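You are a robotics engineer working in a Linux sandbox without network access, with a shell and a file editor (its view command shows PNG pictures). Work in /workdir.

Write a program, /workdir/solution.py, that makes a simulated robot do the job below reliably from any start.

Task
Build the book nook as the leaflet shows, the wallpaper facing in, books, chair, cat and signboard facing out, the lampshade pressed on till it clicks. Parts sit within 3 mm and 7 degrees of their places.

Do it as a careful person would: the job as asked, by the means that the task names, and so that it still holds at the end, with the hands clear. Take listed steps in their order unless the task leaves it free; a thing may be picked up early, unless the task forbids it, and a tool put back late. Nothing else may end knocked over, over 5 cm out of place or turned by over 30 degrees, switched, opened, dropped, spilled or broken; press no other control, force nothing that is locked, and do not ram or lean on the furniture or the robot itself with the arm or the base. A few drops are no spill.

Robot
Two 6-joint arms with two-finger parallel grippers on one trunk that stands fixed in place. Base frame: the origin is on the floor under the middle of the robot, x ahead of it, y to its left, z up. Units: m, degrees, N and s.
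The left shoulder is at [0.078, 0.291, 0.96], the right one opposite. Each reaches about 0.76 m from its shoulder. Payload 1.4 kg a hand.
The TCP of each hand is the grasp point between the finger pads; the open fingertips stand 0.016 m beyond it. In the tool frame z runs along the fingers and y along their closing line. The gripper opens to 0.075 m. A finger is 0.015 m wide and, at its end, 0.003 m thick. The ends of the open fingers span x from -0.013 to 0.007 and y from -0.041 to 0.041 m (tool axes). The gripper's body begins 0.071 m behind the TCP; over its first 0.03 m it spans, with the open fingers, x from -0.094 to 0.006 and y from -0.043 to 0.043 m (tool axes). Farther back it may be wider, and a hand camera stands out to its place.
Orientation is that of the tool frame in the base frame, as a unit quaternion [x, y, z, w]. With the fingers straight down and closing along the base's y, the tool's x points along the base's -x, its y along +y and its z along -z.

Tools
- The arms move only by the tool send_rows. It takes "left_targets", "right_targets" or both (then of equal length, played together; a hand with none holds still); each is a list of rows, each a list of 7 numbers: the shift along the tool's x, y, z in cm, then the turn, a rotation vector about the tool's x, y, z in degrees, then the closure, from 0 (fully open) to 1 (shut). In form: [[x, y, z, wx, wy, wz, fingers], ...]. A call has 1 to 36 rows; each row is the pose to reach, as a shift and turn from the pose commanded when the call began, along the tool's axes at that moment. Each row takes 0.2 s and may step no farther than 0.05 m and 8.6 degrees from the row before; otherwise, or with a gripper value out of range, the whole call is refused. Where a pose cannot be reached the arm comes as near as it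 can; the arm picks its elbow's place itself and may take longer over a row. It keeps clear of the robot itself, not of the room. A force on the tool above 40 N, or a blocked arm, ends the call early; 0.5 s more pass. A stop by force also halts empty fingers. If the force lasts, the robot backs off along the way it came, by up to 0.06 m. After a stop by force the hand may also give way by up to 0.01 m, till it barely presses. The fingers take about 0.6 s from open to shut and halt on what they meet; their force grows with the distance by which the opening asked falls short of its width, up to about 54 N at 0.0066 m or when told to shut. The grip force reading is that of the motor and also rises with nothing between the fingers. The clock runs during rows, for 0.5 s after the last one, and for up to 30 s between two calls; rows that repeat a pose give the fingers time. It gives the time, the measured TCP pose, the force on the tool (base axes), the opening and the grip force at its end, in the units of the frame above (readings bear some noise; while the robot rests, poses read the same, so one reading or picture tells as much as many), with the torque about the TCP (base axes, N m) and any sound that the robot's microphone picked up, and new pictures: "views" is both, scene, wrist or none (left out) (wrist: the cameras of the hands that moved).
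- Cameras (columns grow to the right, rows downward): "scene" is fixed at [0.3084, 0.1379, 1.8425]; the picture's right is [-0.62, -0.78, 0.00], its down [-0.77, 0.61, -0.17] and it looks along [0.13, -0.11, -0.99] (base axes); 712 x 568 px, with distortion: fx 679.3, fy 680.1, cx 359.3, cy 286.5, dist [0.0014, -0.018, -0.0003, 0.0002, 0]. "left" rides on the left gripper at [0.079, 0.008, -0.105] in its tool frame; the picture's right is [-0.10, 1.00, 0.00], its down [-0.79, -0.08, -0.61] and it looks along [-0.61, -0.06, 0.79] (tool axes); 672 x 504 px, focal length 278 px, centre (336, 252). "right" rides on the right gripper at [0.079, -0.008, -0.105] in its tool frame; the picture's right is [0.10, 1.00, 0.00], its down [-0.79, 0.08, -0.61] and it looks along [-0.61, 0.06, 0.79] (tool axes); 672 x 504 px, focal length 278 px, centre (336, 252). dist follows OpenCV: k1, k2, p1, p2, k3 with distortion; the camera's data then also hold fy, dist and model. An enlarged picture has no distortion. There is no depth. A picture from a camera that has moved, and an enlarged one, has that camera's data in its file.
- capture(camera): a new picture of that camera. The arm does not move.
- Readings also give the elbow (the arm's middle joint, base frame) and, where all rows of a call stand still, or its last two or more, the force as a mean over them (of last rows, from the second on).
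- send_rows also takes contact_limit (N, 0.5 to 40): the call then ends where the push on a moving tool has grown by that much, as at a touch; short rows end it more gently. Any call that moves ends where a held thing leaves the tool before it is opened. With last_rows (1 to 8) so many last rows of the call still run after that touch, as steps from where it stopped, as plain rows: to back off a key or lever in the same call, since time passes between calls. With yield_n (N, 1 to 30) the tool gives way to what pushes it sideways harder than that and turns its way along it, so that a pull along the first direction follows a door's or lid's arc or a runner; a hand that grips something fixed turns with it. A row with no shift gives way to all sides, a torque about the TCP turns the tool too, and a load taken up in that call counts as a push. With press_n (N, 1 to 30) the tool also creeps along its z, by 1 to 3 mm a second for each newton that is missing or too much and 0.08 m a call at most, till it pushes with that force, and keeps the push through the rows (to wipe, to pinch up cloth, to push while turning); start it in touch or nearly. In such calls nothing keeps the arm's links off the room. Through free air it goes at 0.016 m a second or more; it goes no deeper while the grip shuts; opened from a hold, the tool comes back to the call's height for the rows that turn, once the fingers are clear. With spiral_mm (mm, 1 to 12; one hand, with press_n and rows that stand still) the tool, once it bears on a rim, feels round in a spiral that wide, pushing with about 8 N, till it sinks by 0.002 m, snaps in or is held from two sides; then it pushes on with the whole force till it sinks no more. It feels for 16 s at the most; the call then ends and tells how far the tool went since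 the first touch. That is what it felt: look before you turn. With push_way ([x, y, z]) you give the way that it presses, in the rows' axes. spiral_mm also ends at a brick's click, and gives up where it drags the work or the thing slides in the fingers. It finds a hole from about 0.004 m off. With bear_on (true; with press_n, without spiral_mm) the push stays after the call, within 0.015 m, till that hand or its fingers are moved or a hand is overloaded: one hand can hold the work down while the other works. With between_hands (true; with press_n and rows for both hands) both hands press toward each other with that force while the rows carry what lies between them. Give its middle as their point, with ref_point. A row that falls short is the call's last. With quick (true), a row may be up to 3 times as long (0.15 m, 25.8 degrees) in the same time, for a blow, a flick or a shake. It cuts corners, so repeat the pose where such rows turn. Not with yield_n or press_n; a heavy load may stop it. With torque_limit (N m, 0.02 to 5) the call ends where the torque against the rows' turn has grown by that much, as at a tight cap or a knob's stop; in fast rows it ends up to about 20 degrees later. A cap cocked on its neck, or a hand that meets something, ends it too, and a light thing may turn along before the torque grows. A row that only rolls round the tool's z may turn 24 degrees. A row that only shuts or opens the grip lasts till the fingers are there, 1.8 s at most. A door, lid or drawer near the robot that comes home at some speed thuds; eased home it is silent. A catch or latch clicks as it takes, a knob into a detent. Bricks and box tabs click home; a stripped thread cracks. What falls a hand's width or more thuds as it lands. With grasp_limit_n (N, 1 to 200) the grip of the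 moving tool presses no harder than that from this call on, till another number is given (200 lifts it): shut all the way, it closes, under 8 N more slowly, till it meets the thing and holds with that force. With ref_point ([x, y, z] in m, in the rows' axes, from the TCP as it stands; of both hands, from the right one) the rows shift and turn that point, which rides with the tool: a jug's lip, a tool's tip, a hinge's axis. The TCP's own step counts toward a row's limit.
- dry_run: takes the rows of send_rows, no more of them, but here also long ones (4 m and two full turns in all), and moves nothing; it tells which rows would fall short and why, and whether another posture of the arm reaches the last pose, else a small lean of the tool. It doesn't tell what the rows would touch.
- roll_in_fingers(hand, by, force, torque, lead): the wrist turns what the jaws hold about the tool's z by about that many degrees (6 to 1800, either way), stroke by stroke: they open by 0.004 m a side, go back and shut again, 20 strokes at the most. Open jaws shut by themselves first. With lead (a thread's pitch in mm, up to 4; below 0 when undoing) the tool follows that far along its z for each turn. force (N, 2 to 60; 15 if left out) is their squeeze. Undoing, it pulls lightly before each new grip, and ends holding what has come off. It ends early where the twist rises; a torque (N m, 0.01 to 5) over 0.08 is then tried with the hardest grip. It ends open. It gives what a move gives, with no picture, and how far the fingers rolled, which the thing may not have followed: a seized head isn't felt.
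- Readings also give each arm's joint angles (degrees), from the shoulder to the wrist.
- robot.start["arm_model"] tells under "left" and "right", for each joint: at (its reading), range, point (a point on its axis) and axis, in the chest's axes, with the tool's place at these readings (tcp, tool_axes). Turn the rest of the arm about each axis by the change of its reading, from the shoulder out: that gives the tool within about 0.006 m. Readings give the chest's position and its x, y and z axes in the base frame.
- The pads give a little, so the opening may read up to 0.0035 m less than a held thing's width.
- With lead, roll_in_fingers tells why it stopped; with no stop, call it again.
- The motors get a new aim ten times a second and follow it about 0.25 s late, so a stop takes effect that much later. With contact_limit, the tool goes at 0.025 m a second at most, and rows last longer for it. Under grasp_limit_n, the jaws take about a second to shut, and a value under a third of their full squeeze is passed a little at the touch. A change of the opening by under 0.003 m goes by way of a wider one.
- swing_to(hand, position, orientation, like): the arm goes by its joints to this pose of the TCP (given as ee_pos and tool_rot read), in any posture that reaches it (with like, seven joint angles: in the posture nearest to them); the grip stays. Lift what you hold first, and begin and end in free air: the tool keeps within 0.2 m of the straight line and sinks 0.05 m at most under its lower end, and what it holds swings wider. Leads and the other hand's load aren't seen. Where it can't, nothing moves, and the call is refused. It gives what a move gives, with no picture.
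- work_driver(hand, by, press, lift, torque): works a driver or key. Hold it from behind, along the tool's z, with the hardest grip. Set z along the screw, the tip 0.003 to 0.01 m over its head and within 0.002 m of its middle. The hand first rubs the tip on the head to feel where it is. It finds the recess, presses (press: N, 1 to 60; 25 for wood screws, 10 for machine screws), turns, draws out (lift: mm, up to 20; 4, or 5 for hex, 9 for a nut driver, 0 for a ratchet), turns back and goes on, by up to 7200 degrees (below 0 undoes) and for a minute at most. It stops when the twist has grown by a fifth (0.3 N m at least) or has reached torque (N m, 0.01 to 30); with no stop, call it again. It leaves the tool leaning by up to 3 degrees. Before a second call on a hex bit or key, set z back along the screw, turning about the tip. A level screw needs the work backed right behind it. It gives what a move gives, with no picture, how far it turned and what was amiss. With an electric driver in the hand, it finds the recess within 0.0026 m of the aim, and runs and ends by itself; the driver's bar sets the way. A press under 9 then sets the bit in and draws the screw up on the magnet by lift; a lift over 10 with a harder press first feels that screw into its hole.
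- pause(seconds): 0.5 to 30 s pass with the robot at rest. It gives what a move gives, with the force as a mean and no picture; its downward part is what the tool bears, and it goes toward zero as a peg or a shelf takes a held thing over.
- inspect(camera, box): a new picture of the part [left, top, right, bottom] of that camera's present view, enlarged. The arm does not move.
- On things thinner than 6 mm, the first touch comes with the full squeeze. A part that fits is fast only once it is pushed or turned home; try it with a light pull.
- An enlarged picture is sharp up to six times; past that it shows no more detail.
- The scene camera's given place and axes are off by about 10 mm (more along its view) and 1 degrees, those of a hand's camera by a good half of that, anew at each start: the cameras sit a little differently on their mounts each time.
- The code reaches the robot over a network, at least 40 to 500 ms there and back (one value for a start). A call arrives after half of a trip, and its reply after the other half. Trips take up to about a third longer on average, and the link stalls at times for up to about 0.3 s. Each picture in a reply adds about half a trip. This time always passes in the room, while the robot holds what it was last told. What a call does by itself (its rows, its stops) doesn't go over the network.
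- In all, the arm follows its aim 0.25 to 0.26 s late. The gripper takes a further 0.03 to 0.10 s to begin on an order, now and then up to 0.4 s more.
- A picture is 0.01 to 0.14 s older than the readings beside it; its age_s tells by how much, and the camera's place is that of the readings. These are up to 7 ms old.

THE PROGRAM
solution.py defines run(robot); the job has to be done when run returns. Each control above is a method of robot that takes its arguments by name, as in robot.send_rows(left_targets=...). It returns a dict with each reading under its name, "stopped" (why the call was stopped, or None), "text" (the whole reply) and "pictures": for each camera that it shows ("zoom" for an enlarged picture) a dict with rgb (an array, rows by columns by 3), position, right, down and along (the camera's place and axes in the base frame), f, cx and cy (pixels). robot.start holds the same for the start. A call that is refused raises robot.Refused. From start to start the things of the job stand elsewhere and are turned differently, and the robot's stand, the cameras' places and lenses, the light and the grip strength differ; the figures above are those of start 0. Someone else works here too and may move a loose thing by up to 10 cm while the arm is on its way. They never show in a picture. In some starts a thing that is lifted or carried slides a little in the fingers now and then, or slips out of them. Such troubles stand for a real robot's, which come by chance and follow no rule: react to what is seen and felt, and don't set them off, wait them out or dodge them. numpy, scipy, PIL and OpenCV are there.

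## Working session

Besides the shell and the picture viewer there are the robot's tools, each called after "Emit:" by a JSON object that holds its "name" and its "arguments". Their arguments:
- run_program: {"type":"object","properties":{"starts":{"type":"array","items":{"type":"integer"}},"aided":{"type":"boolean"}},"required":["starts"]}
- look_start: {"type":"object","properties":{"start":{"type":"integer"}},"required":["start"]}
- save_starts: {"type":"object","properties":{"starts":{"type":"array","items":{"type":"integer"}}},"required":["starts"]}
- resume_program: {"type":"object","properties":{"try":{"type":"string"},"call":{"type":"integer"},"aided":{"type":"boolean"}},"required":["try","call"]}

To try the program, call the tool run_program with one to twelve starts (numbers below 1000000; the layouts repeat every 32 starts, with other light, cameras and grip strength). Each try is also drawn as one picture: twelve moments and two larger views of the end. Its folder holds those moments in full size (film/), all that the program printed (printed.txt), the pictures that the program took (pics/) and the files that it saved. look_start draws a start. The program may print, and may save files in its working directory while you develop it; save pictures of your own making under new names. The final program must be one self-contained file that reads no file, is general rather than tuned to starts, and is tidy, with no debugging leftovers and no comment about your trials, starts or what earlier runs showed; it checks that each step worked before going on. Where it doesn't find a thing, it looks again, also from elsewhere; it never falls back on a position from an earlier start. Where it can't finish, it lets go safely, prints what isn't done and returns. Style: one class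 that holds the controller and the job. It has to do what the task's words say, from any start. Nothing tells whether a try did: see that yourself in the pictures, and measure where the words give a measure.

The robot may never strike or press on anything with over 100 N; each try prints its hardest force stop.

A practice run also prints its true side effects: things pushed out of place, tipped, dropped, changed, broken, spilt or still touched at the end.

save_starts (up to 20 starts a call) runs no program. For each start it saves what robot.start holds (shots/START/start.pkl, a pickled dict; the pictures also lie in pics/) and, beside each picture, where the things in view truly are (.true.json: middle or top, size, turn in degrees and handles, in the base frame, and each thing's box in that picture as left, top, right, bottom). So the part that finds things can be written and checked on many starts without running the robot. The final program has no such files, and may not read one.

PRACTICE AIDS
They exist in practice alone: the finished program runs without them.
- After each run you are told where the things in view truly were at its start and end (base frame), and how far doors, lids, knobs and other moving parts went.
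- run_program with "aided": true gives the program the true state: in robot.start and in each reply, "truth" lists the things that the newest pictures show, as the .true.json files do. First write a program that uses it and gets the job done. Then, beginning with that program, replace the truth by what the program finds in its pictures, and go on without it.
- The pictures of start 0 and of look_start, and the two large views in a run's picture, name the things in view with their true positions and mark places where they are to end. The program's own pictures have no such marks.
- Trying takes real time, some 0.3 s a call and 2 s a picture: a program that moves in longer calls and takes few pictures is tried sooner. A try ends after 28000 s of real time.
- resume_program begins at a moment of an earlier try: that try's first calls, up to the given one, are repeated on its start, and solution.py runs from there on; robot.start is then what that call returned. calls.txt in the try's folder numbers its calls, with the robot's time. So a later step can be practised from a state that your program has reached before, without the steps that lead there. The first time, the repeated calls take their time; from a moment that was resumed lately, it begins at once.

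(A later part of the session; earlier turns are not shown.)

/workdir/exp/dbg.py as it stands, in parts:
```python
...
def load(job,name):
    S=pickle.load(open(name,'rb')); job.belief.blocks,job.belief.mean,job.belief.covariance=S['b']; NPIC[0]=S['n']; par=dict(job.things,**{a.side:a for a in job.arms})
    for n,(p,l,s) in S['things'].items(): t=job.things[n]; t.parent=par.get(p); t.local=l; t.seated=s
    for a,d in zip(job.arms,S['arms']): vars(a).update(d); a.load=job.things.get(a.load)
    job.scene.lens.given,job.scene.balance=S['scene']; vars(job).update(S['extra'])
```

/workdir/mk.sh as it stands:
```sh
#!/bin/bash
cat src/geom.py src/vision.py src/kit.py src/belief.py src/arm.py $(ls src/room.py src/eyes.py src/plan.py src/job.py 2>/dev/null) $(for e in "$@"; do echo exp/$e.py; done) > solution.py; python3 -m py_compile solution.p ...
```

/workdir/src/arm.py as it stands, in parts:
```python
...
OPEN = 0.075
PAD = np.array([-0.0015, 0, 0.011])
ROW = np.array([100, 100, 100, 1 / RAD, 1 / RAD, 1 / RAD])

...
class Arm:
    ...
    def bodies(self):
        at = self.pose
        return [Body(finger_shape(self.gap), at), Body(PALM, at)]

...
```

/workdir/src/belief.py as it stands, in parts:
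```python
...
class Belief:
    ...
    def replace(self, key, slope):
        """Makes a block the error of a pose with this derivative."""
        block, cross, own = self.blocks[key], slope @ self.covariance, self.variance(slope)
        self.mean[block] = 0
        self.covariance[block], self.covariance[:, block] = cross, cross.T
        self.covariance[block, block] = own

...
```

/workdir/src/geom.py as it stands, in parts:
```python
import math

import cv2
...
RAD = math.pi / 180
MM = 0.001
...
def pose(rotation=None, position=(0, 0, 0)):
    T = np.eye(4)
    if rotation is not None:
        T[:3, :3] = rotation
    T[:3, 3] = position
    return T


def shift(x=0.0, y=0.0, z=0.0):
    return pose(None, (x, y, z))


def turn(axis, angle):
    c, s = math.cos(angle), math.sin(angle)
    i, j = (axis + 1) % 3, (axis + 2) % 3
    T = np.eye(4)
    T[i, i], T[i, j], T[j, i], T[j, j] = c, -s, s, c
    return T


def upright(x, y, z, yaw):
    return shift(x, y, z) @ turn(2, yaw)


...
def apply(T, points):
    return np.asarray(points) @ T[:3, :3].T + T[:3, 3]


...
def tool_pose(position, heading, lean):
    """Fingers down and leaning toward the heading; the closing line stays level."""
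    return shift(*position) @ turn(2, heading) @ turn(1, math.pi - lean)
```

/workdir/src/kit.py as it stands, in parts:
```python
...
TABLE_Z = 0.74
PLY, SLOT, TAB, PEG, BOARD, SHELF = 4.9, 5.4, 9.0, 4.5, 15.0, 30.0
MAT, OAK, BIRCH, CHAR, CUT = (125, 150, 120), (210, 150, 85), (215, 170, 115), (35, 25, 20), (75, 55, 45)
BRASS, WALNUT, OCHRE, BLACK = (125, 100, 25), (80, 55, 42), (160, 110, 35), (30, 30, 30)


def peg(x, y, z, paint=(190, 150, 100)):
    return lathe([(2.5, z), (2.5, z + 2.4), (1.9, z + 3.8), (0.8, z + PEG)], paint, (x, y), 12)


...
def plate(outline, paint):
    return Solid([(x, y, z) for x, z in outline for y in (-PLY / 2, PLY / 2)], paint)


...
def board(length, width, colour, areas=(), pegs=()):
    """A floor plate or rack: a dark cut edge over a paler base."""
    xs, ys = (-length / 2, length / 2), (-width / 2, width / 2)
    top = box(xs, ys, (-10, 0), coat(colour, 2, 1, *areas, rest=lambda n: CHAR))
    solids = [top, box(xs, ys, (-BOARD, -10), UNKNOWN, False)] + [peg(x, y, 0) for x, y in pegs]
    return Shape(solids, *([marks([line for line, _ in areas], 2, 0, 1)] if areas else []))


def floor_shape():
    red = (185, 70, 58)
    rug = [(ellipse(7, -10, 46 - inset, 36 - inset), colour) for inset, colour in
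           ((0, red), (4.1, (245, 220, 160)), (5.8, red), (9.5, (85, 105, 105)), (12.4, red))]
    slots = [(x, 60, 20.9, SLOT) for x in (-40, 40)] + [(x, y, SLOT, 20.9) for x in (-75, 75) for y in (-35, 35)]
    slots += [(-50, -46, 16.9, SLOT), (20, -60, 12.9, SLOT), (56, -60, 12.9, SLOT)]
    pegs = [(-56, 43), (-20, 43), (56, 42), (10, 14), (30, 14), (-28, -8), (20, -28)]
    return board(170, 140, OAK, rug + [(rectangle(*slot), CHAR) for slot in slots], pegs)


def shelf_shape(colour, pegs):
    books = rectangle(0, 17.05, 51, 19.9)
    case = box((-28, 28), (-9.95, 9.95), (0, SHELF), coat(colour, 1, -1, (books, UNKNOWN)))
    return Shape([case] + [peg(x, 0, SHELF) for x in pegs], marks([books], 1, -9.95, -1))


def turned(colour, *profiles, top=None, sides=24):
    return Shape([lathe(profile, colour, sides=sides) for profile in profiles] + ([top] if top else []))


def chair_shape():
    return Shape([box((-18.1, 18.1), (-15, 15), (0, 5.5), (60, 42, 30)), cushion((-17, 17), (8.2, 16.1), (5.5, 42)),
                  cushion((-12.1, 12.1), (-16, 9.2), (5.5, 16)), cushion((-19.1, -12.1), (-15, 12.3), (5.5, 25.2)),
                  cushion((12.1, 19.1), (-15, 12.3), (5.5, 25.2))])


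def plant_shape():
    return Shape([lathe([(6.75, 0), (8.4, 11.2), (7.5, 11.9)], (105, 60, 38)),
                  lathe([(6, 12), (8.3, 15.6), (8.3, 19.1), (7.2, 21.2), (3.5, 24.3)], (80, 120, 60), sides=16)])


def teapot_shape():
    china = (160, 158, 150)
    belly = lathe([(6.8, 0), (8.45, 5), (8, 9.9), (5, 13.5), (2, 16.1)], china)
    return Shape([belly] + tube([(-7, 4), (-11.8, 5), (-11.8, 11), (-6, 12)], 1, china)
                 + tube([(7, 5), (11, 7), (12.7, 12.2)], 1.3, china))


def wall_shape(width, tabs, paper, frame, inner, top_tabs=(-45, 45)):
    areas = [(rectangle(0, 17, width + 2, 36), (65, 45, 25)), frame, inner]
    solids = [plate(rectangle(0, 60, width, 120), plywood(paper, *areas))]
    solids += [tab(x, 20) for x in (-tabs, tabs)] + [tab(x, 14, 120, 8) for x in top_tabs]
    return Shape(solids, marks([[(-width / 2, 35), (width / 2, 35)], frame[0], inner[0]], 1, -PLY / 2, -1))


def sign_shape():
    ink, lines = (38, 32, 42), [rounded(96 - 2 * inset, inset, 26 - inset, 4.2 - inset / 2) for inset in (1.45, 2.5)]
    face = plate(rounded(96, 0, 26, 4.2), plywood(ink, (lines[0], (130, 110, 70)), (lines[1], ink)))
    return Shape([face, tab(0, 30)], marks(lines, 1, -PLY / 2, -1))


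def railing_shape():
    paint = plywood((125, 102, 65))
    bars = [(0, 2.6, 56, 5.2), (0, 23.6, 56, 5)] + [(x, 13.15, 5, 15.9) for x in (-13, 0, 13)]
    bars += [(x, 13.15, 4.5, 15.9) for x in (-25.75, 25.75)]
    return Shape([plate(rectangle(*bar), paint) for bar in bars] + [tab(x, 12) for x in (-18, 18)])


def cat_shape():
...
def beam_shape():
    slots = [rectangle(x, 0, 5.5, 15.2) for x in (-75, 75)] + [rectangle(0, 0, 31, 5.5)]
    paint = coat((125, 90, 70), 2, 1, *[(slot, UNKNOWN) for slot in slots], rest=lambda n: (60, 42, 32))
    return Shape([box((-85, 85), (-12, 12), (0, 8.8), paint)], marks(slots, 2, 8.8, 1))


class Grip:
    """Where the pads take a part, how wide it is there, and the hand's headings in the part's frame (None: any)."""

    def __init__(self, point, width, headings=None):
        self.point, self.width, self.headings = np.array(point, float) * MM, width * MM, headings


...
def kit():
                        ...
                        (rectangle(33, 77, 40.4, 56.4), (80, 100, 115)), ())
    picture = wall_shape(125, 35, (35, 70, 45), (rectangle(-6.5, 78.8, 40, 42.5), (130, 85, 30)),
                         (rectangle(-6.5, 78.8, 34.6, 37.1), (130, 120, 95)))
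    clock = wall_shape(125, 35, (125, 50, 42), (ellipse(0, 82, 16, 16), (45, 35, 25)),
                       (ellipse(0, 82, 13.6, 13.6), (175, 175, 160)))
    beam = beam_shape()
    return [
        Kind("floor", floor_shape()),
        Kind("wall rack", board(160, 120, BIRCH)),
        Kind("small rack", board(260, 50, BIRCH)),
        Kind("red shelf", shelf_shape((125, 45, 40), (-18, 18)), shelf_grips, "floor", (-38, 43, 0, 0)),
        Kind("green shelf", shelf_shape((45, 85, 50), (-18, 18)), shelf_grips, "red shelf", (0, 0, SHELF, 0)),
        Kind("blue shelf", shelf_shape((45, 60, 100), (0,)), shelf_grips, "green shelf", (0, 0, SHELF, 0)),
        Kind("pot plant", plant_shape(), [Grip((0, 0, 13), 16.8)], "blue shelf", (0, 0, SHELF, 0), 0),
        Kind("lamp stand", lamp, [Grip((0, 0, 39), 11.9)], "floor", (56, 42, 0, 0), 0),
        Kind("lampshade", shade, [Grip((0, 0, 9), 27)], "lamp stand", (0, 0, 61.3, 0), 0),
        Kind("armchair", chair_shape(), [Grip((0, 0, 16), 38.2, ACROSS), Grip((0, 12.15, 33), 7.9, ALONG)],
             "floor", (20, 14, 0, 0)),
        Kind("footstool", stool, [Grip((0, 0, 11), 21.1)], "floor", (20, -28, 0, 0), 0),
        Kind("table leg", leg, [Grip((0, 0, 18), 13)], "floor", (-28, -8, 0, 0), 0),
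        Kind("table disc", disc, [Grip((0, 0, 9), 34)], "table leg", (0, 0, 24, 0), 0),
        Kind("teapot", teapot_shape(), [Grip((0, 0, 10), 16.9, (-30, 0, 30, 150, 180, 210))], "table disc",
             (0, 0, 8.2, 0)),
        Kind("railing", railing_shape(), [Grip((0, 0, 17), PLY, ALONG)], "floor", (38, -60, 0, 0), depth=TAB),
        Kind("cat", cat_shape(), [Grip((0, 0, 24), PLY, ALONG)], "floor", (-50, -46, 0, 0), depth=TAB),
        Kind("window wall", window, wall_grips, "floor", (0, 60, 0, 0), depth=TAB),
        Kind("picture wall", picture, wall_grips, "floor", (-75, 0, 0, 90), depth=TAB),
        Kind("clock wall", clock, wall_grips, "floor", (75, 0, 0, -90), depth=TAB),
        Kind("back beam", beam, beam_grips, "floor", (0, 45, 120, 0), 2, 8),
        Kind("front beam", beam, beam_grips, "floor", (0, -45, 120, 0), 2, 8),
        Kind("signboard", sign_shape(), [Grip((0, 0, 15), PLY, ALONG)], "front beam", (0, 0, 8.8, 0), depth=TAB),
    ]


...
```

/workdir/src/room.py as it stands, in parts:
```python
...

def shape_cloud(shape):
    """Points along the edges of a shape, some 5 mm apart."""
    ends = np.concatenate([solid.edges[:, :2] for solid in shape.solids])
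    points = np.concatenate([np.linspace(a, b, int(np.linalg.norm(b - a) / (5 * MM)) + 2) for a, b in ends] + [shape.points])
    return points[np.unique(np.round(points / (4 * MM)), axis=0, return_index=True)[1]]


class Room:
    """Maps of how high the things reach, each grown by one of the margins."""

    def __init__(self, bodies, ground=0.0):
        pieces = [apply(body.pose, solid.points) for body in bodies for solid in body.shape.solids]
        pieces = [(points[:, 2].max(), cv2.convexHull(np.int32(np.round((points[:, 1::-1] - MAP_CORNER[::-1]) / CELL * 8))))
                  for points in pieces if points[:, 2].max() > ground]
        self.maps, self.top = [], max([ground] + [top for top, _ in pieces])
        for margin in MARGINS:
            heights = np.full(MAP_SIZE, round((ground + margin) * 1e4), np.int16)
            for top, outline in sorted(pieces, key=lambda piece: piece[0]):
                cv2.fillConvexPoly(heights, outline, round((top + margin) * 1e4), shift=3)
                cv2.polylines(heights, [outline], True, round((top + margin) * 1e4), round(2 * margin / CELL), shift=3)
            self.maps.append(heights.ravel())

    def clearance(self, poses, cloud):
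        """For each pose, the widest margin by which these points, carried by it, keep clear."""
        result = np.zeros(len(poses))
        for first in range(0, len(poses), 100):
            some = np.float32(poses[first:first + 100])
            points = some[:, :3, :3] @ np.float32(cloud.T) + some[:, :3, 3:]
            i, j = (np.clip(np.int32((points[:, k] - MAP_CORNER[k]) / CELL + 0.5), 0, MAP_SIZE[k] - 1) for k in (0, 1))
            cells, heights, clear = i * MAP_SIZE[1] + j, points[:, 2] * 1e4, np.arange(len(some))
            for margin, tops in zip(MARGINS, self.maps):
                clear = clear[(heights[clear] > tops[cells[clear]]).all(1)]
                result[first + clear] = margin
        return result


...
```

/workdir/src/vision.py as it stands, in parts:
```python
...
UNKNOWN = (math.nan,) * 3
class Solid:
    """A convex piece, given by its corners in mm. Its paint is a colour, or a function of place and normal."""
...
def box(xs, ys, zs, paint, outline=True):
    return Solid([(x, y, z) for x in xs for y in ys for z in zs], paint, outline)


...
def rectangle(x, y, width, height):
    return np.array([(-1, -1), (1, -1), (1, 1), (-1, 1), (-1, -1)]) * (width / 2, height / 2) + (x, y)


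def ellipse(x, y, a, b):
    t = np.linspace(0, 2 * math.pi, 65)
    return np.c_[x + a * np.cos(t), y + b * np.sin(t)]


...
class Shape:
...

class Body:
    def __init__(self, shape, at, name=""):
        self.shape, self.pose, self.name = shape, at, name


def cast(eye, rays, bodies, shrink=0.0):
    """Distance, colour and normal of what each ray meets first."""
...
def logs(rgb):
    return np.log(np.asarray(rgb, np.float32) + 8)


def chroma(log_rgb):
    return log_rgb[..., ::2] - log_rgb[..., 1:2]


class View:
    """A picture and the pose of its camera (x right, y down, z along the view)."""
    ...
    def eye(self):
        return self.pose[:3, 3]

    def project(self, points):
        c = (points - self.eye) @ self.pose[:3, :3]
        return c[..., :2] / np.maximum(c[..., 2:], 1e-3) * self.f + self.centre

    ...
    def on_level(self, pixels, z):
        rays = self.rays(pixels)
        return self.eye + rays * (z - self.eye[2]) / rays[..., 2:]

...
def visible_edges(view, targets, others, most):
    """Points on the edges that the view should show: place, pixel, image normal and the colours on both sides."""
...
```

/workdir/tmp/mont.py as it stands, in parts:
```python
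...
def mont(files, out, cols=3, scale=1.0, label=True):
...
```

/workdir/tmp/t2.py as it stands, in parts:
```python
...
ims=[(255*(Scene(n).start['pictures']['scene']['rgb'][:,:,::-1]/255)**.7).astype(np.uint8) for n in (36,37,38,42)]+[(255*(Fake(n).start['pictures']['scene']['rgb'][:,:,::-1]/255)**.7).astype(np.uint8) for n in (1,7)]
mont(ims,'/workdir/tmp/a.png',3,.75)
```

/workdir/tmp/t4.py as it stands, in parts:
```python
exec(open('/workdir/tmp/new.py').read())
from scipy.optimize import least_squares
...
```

```bash
cd /workdir; python3 - <<'E'
s=open('src/kit.py').read()
i=s.index('class Grip:')
s=s[:i]+'''def leaflet_shape():
    card = [(x, y + back, z) for x in (-210, 210) for y, z in ((0, 0), (148.5, 257.2)) for back in (0, 2)]
    prop = [(x, y, z) for x in (-208, 208) for y, z in ((5, 0), (175, 0), (150, 250))]
    return Shape([Solid(card, (215, 215, 195)), Solid(prop, UNKNOWN, False)])


PAD, TIP = np.array([-1.5, 0, 11]) * MM, np.array([2, 0, 15]) * MM
ALONG, ACROSS, AROUND = (0, 180), (90, 270), range(0, 360, 15)


def grips(point, width, headings=AROUND, skews=(0,), pad=PAD, extra=0.0):
    """Ways to take a part at a point where it is this wide. A skewed hand turns the part as it shuts."""
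    return [SimpleNamespace(point=np.array(point) * MM, width=width * MM, heading=heading, skew=skew, pad=pad,
                            cost=extra + abs(skew) / 12) for heading in headings for skew in skews]


def peg_grips():
    pairs = [(np.array(a), np.array(b)) for a, b in itertools.combinations(FLOOR_PEGS, 2) if 30 < math.dist(a, b) < 55]
    return [grip for a, b in pairs for grip in grips((*(a + b) / 2, 1), math.dist(a, b) + 5,
            math.atan2(*(b - a)[::-1]) / RAD + np.array(ACROSS), pad=TIP, extra=np.linalg.norm(a + b) / 80)]


class Kind:
    """A thing of the kit: its shape, the hand's poses to hold it, and its seat (x, y, z, turn) on the floor plate.

    Symmetry is how many of its turns look the same, 0 for a round part. Depth is how far it sinks into its seat.
    Holds of one family leave the part in the hand in the same way.
    """

    def __init__(self, name, shape, ways=(), seat=(0, 0, 0, 0), on=(), symmetry=1, depth=PEG):
        self.name, self.shape, self.on, self.symmetry, self.depth = name, shape, on, symmetry, depth * MM
        self.seat = upright(*np.array(seat[:3]) * MM, seat[3] * RAD)
        self.turns = np.array([turn(2, a * RAD) for a in range(0, 360, 360 // symmetry if symmetry else 15)])
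        self.cloud = shape_cloud(shape)
        self.grips, holds, families, spans = [], [], [], []
        for grip, lean in itertools.product(ways, np.arange(-22.5, 56, 7.5)):
            hold = tool_pose(grip.point, (grip.heading + grip.skew) * RAD, lean * RAD) @ shift(*-grip.pad)
            self.grips.append(grip)
            holds.append(hold)
            families.append((*grip.point, grip.width, lean, grip.heading % (360 / symmetry) if symmetry else 0))
            spans.append(round(np.ptp(shape.points @ hold[:3, 1]), 3) if grip.skew else grip.width)
        self.holds, self.spans = np.array(holds), np.array(spans)
        self.families = np.unique(np.array(families), axis=0, return_inverse=True)[1].ravel() if ways else None


def kit():
    """The leaflet, the two racks, the floor plate and then the parts in the leaflet's order."""
    skews = (0, -13, 13, -26, 26)
    shelf = grips((0, 0, 21), 20, ALONG, skews) + grips((0, 0, 21), 56, ACROSS, skews, extra=0.3)
    chair = grips((0, 0, 17), 38.2, ACROSS, skews) + grips((0, 0, 12), 32, ALONG, skews, extra=1)
    wall = [grip for x in (0, -25, 25) for grip in grips((x, 0, 107), PLY, ALONG, extra=abs(x) / 50)]
    lamp = turned(BRASS, [(9.8, 0), (9.8, 5.4), (4.45, 9)], [(4.45, 9), (4.45, 29.7)],
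                  [(4.45, 29.7), (5.95, 34), (5.95, 47.5), (4.45, 52)], [(4.45, 52), (4.45, 62)],
                  top=peg(0, 0, 62, BRASS))
    shade = turned((205, 185, 135), [(13.7, 0), (13.3, 5), (9.2, 19.1)], sides=32)
    stool = turned((52, 98, 90), [(9.1, 0), (10.5, 12), (8, 15)])
    leg = turned(WALNUT, [(9.9, 0), (9.9, 5.6), (4.45, 9.1)], [(4.45, 9.1), (4.45, 11.3)],
                 [(4.45, 11.3), (6.5, 13.7), (6.5, 24)], top=peg(0, 0, 24))
    disc = turned((195, 155, 100), [(16.2, 0), (17, 8.6)], top=peg(0, 0, 8.6), sides=32)
    window = wall_shape(144, 40, (125, 115, 85), (rectangle(33, 77, 46, 62), (40, 30, 22)),
                        (rectangle(33, 77, 40.4, 56.4), (80, 100, 115)), ())
    picture = wall_shape(125, 35, (35, 70, 45), (rectangle(-6.5, 78.8, 40, 42.5), (130, 85, 30)),
                         (rectangle(-6.5, 78.8, 34.6, 37.1), (130, 120, 95)))
    clock = wall_shape(125, 35, (115, 48, 36), (ellipse(0, 82, 16, 16), (45, 35, 25)),
                       (ellipse(0, 82, 13.6, 13.6), (170, 170, 145)))
    beam, side_walls = (beam_shape(), grips((0, 0, 7), 24, ALONG)), ("picture wall", "clock wall")
    teapot = grips((0, 0, 9), 16.9, [heading for heading in AROUND if not 50 < heading % 180 < 130])
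    return [
        Kind("leaflet", leaflet_shape()),
        Kind("wall rack", board(160, 120, BIRCH)),
        Kind("small rack", board(260, 50, BIRCH)),
        Kind("floor", floor_shape(), peg_grips()),
        Kind("red shelf", shelf_shape((130, 52, 45), (-18, 18)), shelf, (-38, 43, 0, 0)),
        Kind("green shelf", shelf_shape((52, 92, 56), (-18, 18)), shelf, (-38, 43, SHELF, 0), ["red shelf"]),
        Kind("blue shelf", shelf_shape((48, 66, 102), (0,)), shelf, (-38, 43, 2 * SHELF, 0), ["green shelf"]),
        Kind("pot plant", plant_shape(), grips((0, 0, 13), 17), (-38, 43, 3 * SHELF, 0), ["blue shelf"], 0),
        Kind("lamp stand", lamp, grips((0, 0, 40), 11.9), (56, 42, 0, 0), symmetry=0),
        Kind("lampshade", shade, grips((0, 0, 6), 27), (56, 42, 62, 0), ["lamp stand"], 0),
        Kind("armchair", chair_shape(), chair, (20, 14, 0, 0)),
        Kind("footstool", stool, grips((0, 0, 11), 21), (20, -28, 0, 0), symmetry=0),
        Kind("table leg", leg, grips((0, 0, 19), 13), (-28, -8, 0, 0), symmetry=0),
        Kind("table disc", disc, grips((0, 0, 7), 34), (-28, -8, 24, 0), ["table leg"], 0),
        Kind("teapot", teapot_shape(), teapot, (-28, -8, 32.6, 0), ["table disc"]),
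        Kind("railing", railing_shape(), grips((0, 0, 18), PLY, ALONG), (38, -60, 0, 0), depth=TAB),
        Kind("cat", cat_shape(), grips((0, 0, 24), PLY, ALONG), (-50, -46, 0, 0), depth=TAB),
        Kind("window wall", window, wall, (0, 60, 0, 0), depth=TAB),
        Kind("picture wall", picture, wall, (-75, 0, 0, 90), depth=TAB),
        Kind("clock wall", clock, wall, (75, 0, 0, -90), depth=TAB),
        Kind("back beam", *beam, (0, 45, 120, 0), side_walls, 2, 8),
        Kind("front beam", *beam, (0, -45, 120, 0), side_walls, 2, 8),
        Kind("signboard", sign_shape(), grips((0, 0, 16), PLY, ALONG), (0, -45, 128.8, 0), ["front beam"], depth=TAB),
    ]


RACKED = {"clock wall": ("wall rack", 0, -42), "picture wall": ("wall rack", 0, 0), "window wall": ("wall rack", 0, 42),
          "signboard": ("small rack", -70, 0), "railing": ("small rack", 35.5, 0), "cat": ("small rack", 107.5, 0)}
TABLE = Body(Shape([box((0, 1100), (-700, 900), (700, TABLE_Z / MM), MAT, False)]), np.eye(4))
ROBOT_STAND = Body(Shape([box((-100, 180), (-430, 430), (700, 835), UNKNOWN, False)]), np.eye(4))
'''
s=s.replace('''    pegs = [(-56, 43), (-20, 43), (56, 42), (10, 14), (30, 14), (-28, -8), (20, -28)]
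    return board(170, 140, OAK, rug + [(rectangle(*slot), CHAR) for slot in slots], pegs)''','''    return board(170, 140, OAK, rug + [(rectangle(*slot), CHAR) for slot in slots], FLOOR_PEGS)''')
s=s.replace('''(160, 110, 35), (30, 30, 30)
''','''(160, 115, 42), (30, 30, 30)
FLOOR_PEGS = [(-56, 43), (-20, 43), (56, 42), (10, 14), (30, 14), (-28, -8), (20, -28)]
''').replace("(210, 150, 85), (215, 170, 115), (35, 25, 20), (75, 55, 45)","(210, 155, 87), (215, 175, 118), (38, 30, 22), (85, 65, 50)").replace("(125, 100, 25), (80, 55, 42)","(115, 95, 25), (82, 60, 43)").replace("china = (160, 158, 150)","china = (185, 188, 172)").replace("red = (185, 70, 58)","red = (187, 76, 61)")
open('src/kit.py','w').write(s)
s=open('src/geom.py').read()
s=s.replace("import math\n","import functools\nimport itertools\nimport math\nfrom types import SimpleNamespace\n")
open('src/geom.py','w').write(s)
s=open('src/room.py').read()
i=s.index('def shape_cloud'); j=s.index('class Room')
f=s[i:j]; s=s[:i]+s[j:]
open('src/room.py','w').write(s)
s=open('src/vision.py').read()
s=s.replace('class Body:',f+'class Body:')
open('src/vision.py','w').write(s)
s=open('src/arm.py').read()
s=s.replace("PAD = np.array([-0.0015, 0, 0.011])\n","")
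open('src/arm.py','w').write(s)
E
cat >> src/eyes.py <<'E'


def mat_balance(rgb):
    """What has to be added to a picture's log colours to give the mat its own colour."""
    level, balance = logs(rgb[::3, ::3]).reshape(-1, 3), np.zeros(3)
    for width in (0.15, 0.1, 0.06):
        mat = (np.abs(chroma(level + balance) - chroma(logs(MAT))) < width).all(1) & (level.mean(1) > 4)
        if mat.mean() > 0.02:
            balance = logs(MAT) - np.median(level[mat], 0)
    return balance


def likeness(level, paint, width=0.13, sheens=(0, 35)):
    """How well log colours agree with a paint, lit or shaded, with or without a sheen: from 0 to 1."""
    bright = level.mean(-1)
    misses = [((chroma(level) - chroma(wanted)) ** 2).sum(-1) / (width ** 2 + (3.5 * np.exp(-bright)) ** 2)
              + (np.maximum(np.abs(bright - wanted.mean() + 0.2) - 0.55, 0) / 0.25) ** 2
              for wanted in [logs(np.add(paint, sheen)) for sheen in sheens]]
    return np.exp(-0.5 * np.min(misses, 0))


class Colours:
    """Judges by the colours in a view whether bodies stand at a place. What known bodies cover says nothing."""

    def __init__(self, view, known):
        self.view, self.level = view, logs(view.smooth) + view.balance
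        self.mat = likeness(self.level, MAT, 0.055, (0,))
        covered = np.zeros(self.mat.shape, np.uint8)
        for points in [apply(body.pose, solid.points) for body in known for solid in body.shape.solids]:
            if ((points - view.eye) @ view.pose[:3, 2]).max() > 0.02:
                outline = cv2.convexHull(np.int32(np.clip(view.project(points), -2e4, 2e4) + 0.5))
                cv2.fillConvexPoly(covered, outline, 1)
                cv2.polylines(covered, [outline], True, 1, 2)
        self.open = np.pad(1 - covered[1:-1, 1:-1], 1).astype(np.float32)
        self.maps = {}

    def agreement(self, paint):
        """A map that is high where the view has this paint; a paint of -1 is the mat, and of 0 any other."""
        if paint not in self.maps:
            like = likeness(self.level, paint) if paint[0] > 0 else 0.6
            self.maps[paint] = self.open * (self.mat if paint[0] < 0 else (1 - self.mat) * like)
        return self.maps[paint]

    def pick(self, values, points):
        pixels = np.clip(np.int32(self.view.project(np.float32(points)) + 0.5), 0, self.view.size - 1)
        return values[pixels[..., 1], pixels[..., 0]]

    def template(self, bodies, count):
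        """Points on the bodies as the view would show them, with their paints, and on a rim of mat around them."""
        points = np.concatenate([apply(body.pose, body.shape.points) for body in bodies])
        rim = 2 * MM + 0.03 * np.ptp(points, axis=0).max()
        pixels = self.view.project(np.concatenate([points + rim * way for way in np.r_[np.eye(3), -np.eye(3)]]))
        area = cv2.contourArea(cv2.convexHull(np.float32(pixels)))
        ticks = [np.arange(a, b, math.sqrt(area / count)) for a, b in zip(pixels.min(0), pixels.max(0))]
        rays = self.view.rays(np.stack(np.meshgrid(*ticks), -1).reshape(-1, 2))
        depth, paints, _ = cast(self.view.eye, rays, bodies)
        grown = cast(self.view.eye, rays, bodies, -rim)[0]
        paints = np.where(np.isfinite(depth)[:, None], np.nan_to_num(paints), -1)
        depth = np.where(np.isfinite(depth), depth, grown)
        hit = np.isfinite(depth)
        return self.view.eye + rays[hit] * depth[hit, None], paints[hit]

    def scores(self, bodies, shifts=((0, 0, 0),), count=130):
        """For each shift of the bodies: how well the view agrees with them, and the share of them in sight."""
        points, paints = self.template(bodies, count)
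        points, inner = points + np.array(shifts)[:, None], paints[:, 0] >= 0
        agreed = np.zeros(points.shape[:2])
        for paint in np.unique(paints, axis=0):
            same = (paints == paint).all(1)
            agreed[:, same] = self.pick(self.agreement(tuple(paint)), points[:, same])
        seen = self.pick(self.open, points)
        body, rim = (agreed[:, k].sum(1) / (0.85 * seen[:, k].sum(1) + 0.15 * k.sum() + 1e-6) for k in (inner, ~inner))
        return body * (0.5 + 0.5 * rim), seen[:, inner].mean(1)

    def search(self, bodies, symmetry, mat_outline):
        """The likeliest poses on the table, best first, for bodies that are given around the origin."""
        points = np.concatenate([apply(body.pose, body.shape.points) for body in bodies])
        size, z = np.ptp(points, axis=0)[:2], TABLE_Z - points[:, 2].min()
        pitch = 1.5 * MM + 0.04 * size.min()
        places = np.stack(np.meshgrid(np.arange(0.2, 0.85, pitch), np.arange(-0.65, 0.8, pitch), z), -1).reshape(-1, 3)
        places = places[inside(mat_outline, places) > -10 * MM]
        solid = cv2.blur(self.open * (1 - self.mat), (3, 3))

        def best(places, yaws, middle):
            found = []
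            for yaw in yaws:
                there = [Body(body.shape, upright(*middle, yaw) @ body.pose) for body in bodies]
                some = places[self.pick(solid, places + apply(turn(2, yaw), bodies[0].shape.centres[0])) > 0.3]
                if len(some):
                    scores = self.scores(there, some - middle)[0]
                    found += [(scores[k], some[k], yaw) for k in np.argsort(-scores)[:150]]
            return sorted(found, key=lambda entry: -entry[0])

        step = 15 * RAD if size.max() < 0.1 else 10 * RAD
        yaws = np.arange(0, 2 * math.pi / symmetry - 1e-6, step) if symmetry else [0]
        places = places[self.view.inside(self.view.project(places))]
        rough, fine = best(places, yaws, places.mean(0)) if len(places) else [], []
        near = np.array(list(itertools.product(np.arange(-4, 5) * 0.6 * pitch, repeat=2))) @ np.eye(2, 3)
        while rough and len(fine) < 4:
            _, place, yaw = rough[0]
            fine += best(place + near, yaw + step * np.arange(-2, 3) / 3 if symmetry else [0], place)[:1]
            rough = [entry for entry in rough if math.dist(entry[1], place) > 0.7 * size.min()]
        return [(score, upright(*place, yaw)) for score, place, yaw in sorted(fine, key=lambda entry: -entry[0])]


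def outline_of_mat(view):
    """Corners of the mat, as far as the view shows it."""
    mat = np.uint8(likeness(logs(view.smooth) + view.balance, MAT, 0.06, (0,)) > 0.4)
    _, labels, stats, _ = cv2.connectedComponentsWithStats(cv2.morphologyEx(mat, cv2.MORPH_OPEN, np.ones((5, 5))))
    areas = stats[1:, cv2.CC_STAT_AREA]
    pixels = np.argwhere(np.isin(labels, 1 + np.flatnonzero(areas > 0.08 * areas.max())))[:, ::-1]
    return view.on_level(cv2.convexHull(np.float32(pixels))[:, 0], TABLE_Z)[:, :2]


def inside(outline, points):
    """How far points lie inside a convex outline, seen from above."""
    planes = ConvexHull(outline).equations
    return -(points[..., :2] @ planes[:, :2].T + planes[:, 2]).max(-1)
E
cat > tmp/new.py <<'E'
import sys,pickle,time,glob,json,os
for f in ['geom','vision','kit','belief','arm','room','eyes','job']: exec(compile(open(f'/workdir/src/{f}.py').read(),f'/workdir/src/{f}.py','exec'))
sys.path.insert(0,'/workdir/tmp'); from mont import mont
np.set_printoptions(precision=2,suppress=True,linewidth=170)
class Fake:
    def __init__(s,n): s.start=pickle.load(open(f'/workdir/shots/{n}/start.pkl','rb'))
class Scene:
    """offline robot with scene zooms from tiles"""
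    def __init__(s,n,run='012'):
        s.D=D=pickle.load(open(f'/workdir/runs/{run}_start{n}/D.pkl','rb')); s.start=D['start']; s.truth=D['start']['truth']; s.calls=0
        W=D['whole']; h,w=W['rgb'].shape[:2]; s.big=np.zeros((4*h,4*w,3),np.uint8); base=View(W)
        for b,p,_ in D['tiles']:
            v=View(p); xs,ys=np.meshgrid(np.arange(4*b[0],4*b[2]),np.arange(4*b[1],4*b[3]))
            px=v.project(base.eye+base.rays(np.stack([(xs+.5)/4-.5,(ys+.5)/4-.5],-1))).astype(np.float32)
            s.big[ys,xs]=cv2.remap(p['rgb'],px[...,0],px[...,1],cv2.INTER_LINEAR,borderMode=cv2.BORDER_REPLICATE)
    def inspect(s,camera,box):
        s.calls+=1; W=dict(s.D['whole']); h,w=W['rgb'].shape[:2]; k=w/(box[2]-box[0])
        if k>1.01:
            M=np.array([[4/k,0,4*box[0]+2/k-.5],[0,4/k,4*box[1]+2/k-.5]]); src=s.big if k>3 else cv2.GaussianBlur(s.big,(0,0),1.6/k)
            W.update(rgb=cv2.warpAffine(src,M,(w,h),flags=cv2.INTER_CUBIC|cv2.WARP_INVERSE_MAP,borderMode=cv2.BORDER_REPLICATE),f=W['f']*k,cx=(W['cx']-box[0])*k,cy=(W['cy']-box[1])*k)
        return {'pictures':{'zoom':W}}
E
cat > tmp/t5.py <<'E'
exec(open('/workdir/tmp/new.py').read())
K={k.name:k for k in kit()}
order=['floor','wall rack','leaflet','small rack','back beam','front beam','red shelf','blue shelf','armchair','green shelf','table disc','lampshade','lamp stand','teapot','footstool','pot plant','table leg']
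ims=[]
for n in map(int,sys.argv[1:]):
    s=Scene(n); v=View(s.D['whole'],balance=mat_balance(s.D['whole']['rgb'])); out=outline_of_mat(v); known=[]; line=f'{n} '; t0=time.time()
    im=v.rgb[:,:,::-1].copy(); cv2.polylines(im,[np.int32(v.project(np.c_[out,0*out[:,0]+.74]))],True,(0,0,255))
    for name in order:
        g=[Body(K[name].shape,np.eye(4))]+[Body(K[p].shape,shift(x*MM,y*MM)) for p,(r,x,y) in RACKED.items() if r==name]
        c=Colours(v,known).search(g,K[name].symmetry,out); line+=f'{name[:7]} '+'/'.join(f'{100*x[0]:.0f}' for x in c[:2])+' '
        if c and c[0][0]>.3:
            b=[Body(x.shape,c[0][1]@x.pose) for x in g]; known+=b
            for u in np.int32(visible_edges(v,b,[],900)[1]+.5): im[u[1],u[0]]=(255,255,0)
            cv2.putText(im,name[:7],tuple(np.int32(v.project(c[0][1][:3,3])+(5,-8)).tolist()),0,.35,(0,0,255))
    print(line,f'{time.time()-t0:.0f}s'); ims.append(im)
mont(ims,'/workdir/tmp/a.png',2)
E
export OMP_NUM_THREADS=1 OPENBLAS_NUM_THREADS=1; python3 tmp/t5.py 32 33 36 38
```

```text
32 floor 72/34 wall ra 68/38 leaflet 72/58 small r 76/70 back be 43/43 front b 43/39 red she 45/43 blue sh 50/44 armchai 52/38 green s 49/42 table d 68/33 lampsha 65/44 lamp st 43/34 teapot 73/54 footsto 62/44 pot pla 65/5 table l 54/41  91s
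33 floor 71/28 wall ra 50/33 leaflet 59/50 small r 69/61 back be 59/56 front b 56/51 red she 47/42 blue sh 51/43 armchai 48/32 green s 68/55 table d 73/29 lampsha 54/40 lamp st 37/26 teapot 73/52 footsto 64/43 pot pla 51/23 table l 52/36  83s
36 floor 64/36 wall ra 60/40 leaflet 51/48 small r 29/28 back be 56/52 front b 35/35 red she 39/36 blue sh 45/41 armchai 47/37 green s 40/35 table d 52/52 lampsha 59/47 lamp st 38/38 teapot 69/62 footsto 32/29 pot pla 40/34 table l 41/34  290s
38 floor 65/25 wall ra 56/34 leaflet 55/47 small r 71/60 back be 61/60 front b 60/57 red she 46/40 blue sh 46/44 armchai 49/39 green s 75/62 table d 70/32 lampsha 59/42 lamp st 41/31 teapot 68/52 footsto 59/8 pot pla 40/33 table l 48/38  94s
```

View /workdir/tmp/a.png

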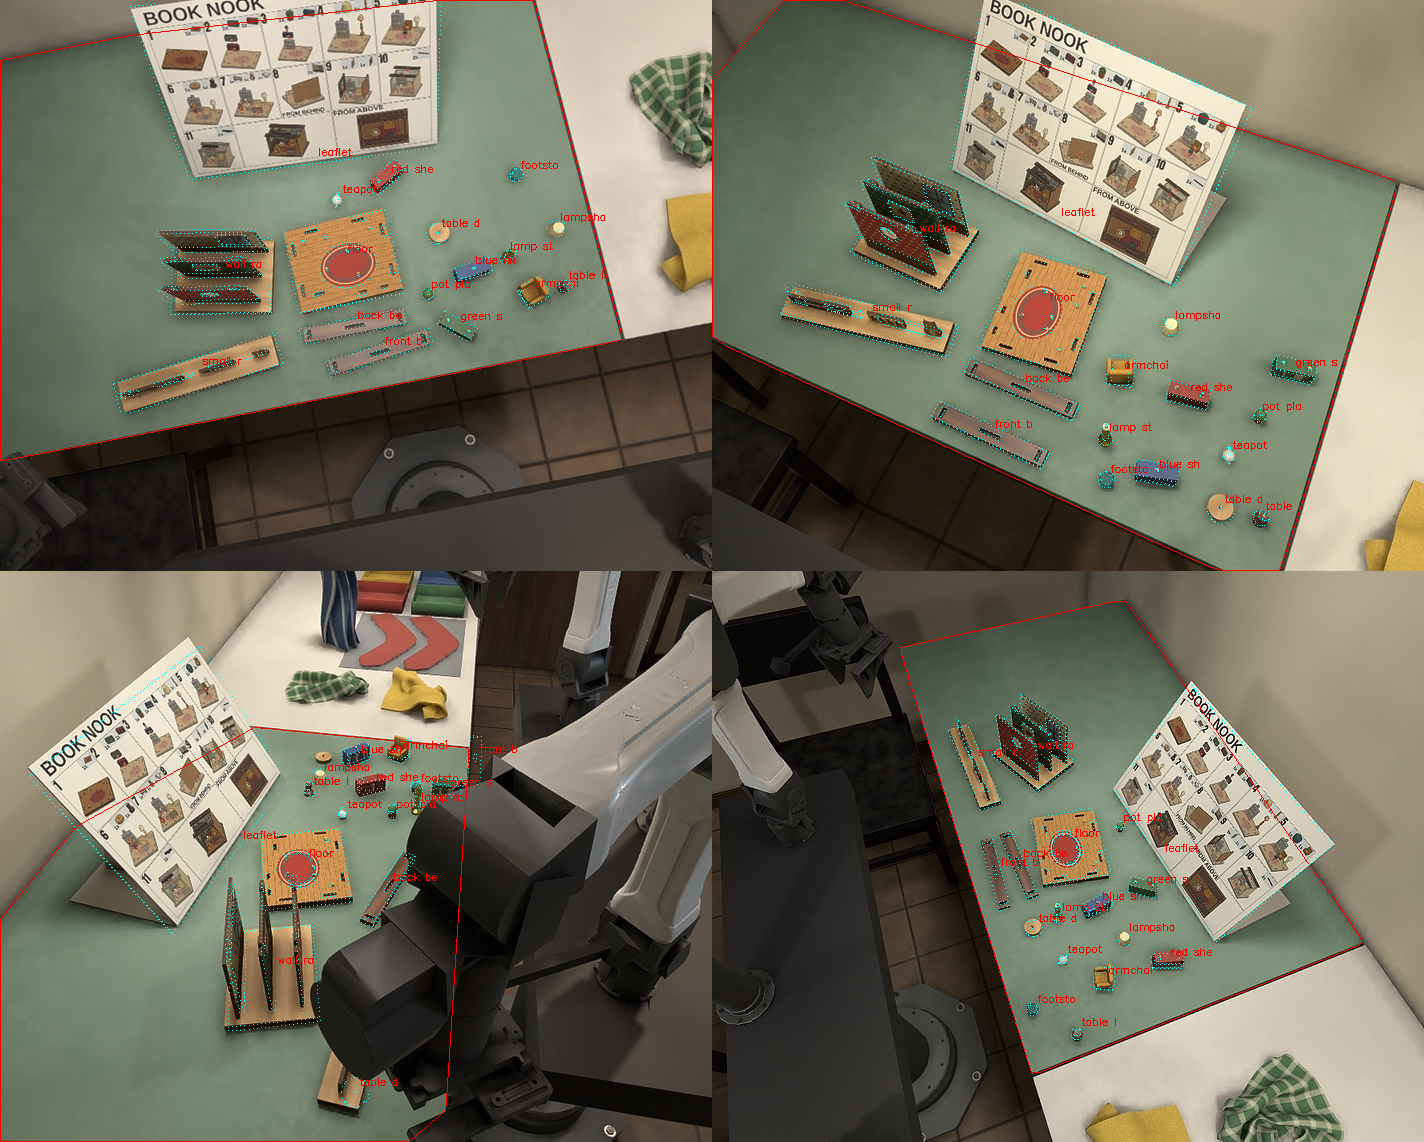

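```bash
cd /workdir; export OMP_NUM_THREADS=1 OPENBLAS_NUM_THREADS=1; python3 -m cProfile -s tottime tmp/t5.py 38 2>&1 | head -22
```

```text
38 floor 65/25 wall ra 56/34 leaflet 55/47 small r 71/60 back be 61/60 front b 60/57 red she 46/40 blue sh 46/44 armchai 49/39 green s 75/62 table d 70/32 lampsha 59/42 lamp st 41/31 teapot 68/52 footsto 59/8 pot pla 40/33 table l 48/38  89s
         1798358 function calls (1783425 primitive calls) in 93.516 seconds

   Ordered by: internal time

   ncalls  tottime  percall  cumtime  percall filename:lineno(function)
     5019   37.554    0.007   37.580    0.007 vision.py:133(project)
      542   20.442    0.038   82.163    0.152 eyes.py:96(scores)
     3553   10.589    0.003   53.956    0.015 eyes.py:77(pick)
     4375    6.320    0.001    6.381    0.001 _methods.py:98(_clip)
   145510    3.784    0.000    3.784    0.000 {method 'reduce' of 'numpy.ufunc' objects}
     1626    2.497    0.002    2.921    0.002 eyes.py:105(<genexpr>)
       70    1.165    0.017    4.077    0.058 eyes.py:46(likeness)
     1118    1.045    0.001    2.198    0.002 vision.py:84(cast)
       17    0.960    0.056    1.216    0.072 eyes.py:148(inside)
      250    0.789    0.003    0.789    0.003 vision.py:111(chroma)
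       81    0.738    0.009   85.400    1.054 eyes.py:117(best)
   100411    0.536    0.000    0.536    0.000 {built-in method math.dist}
      576    0.452    0.001    0.891    0.002 vision.py:137(rays)
    77/75    0.383    0.005    0.392    0.005 {built-in method _imp.create_dynamic}
     2236    0.376    0.000    0.689    0.000 kit.py:18(paint)
        1    0.347    0.347    1.962    1.962 <string>:9(__init__)
```

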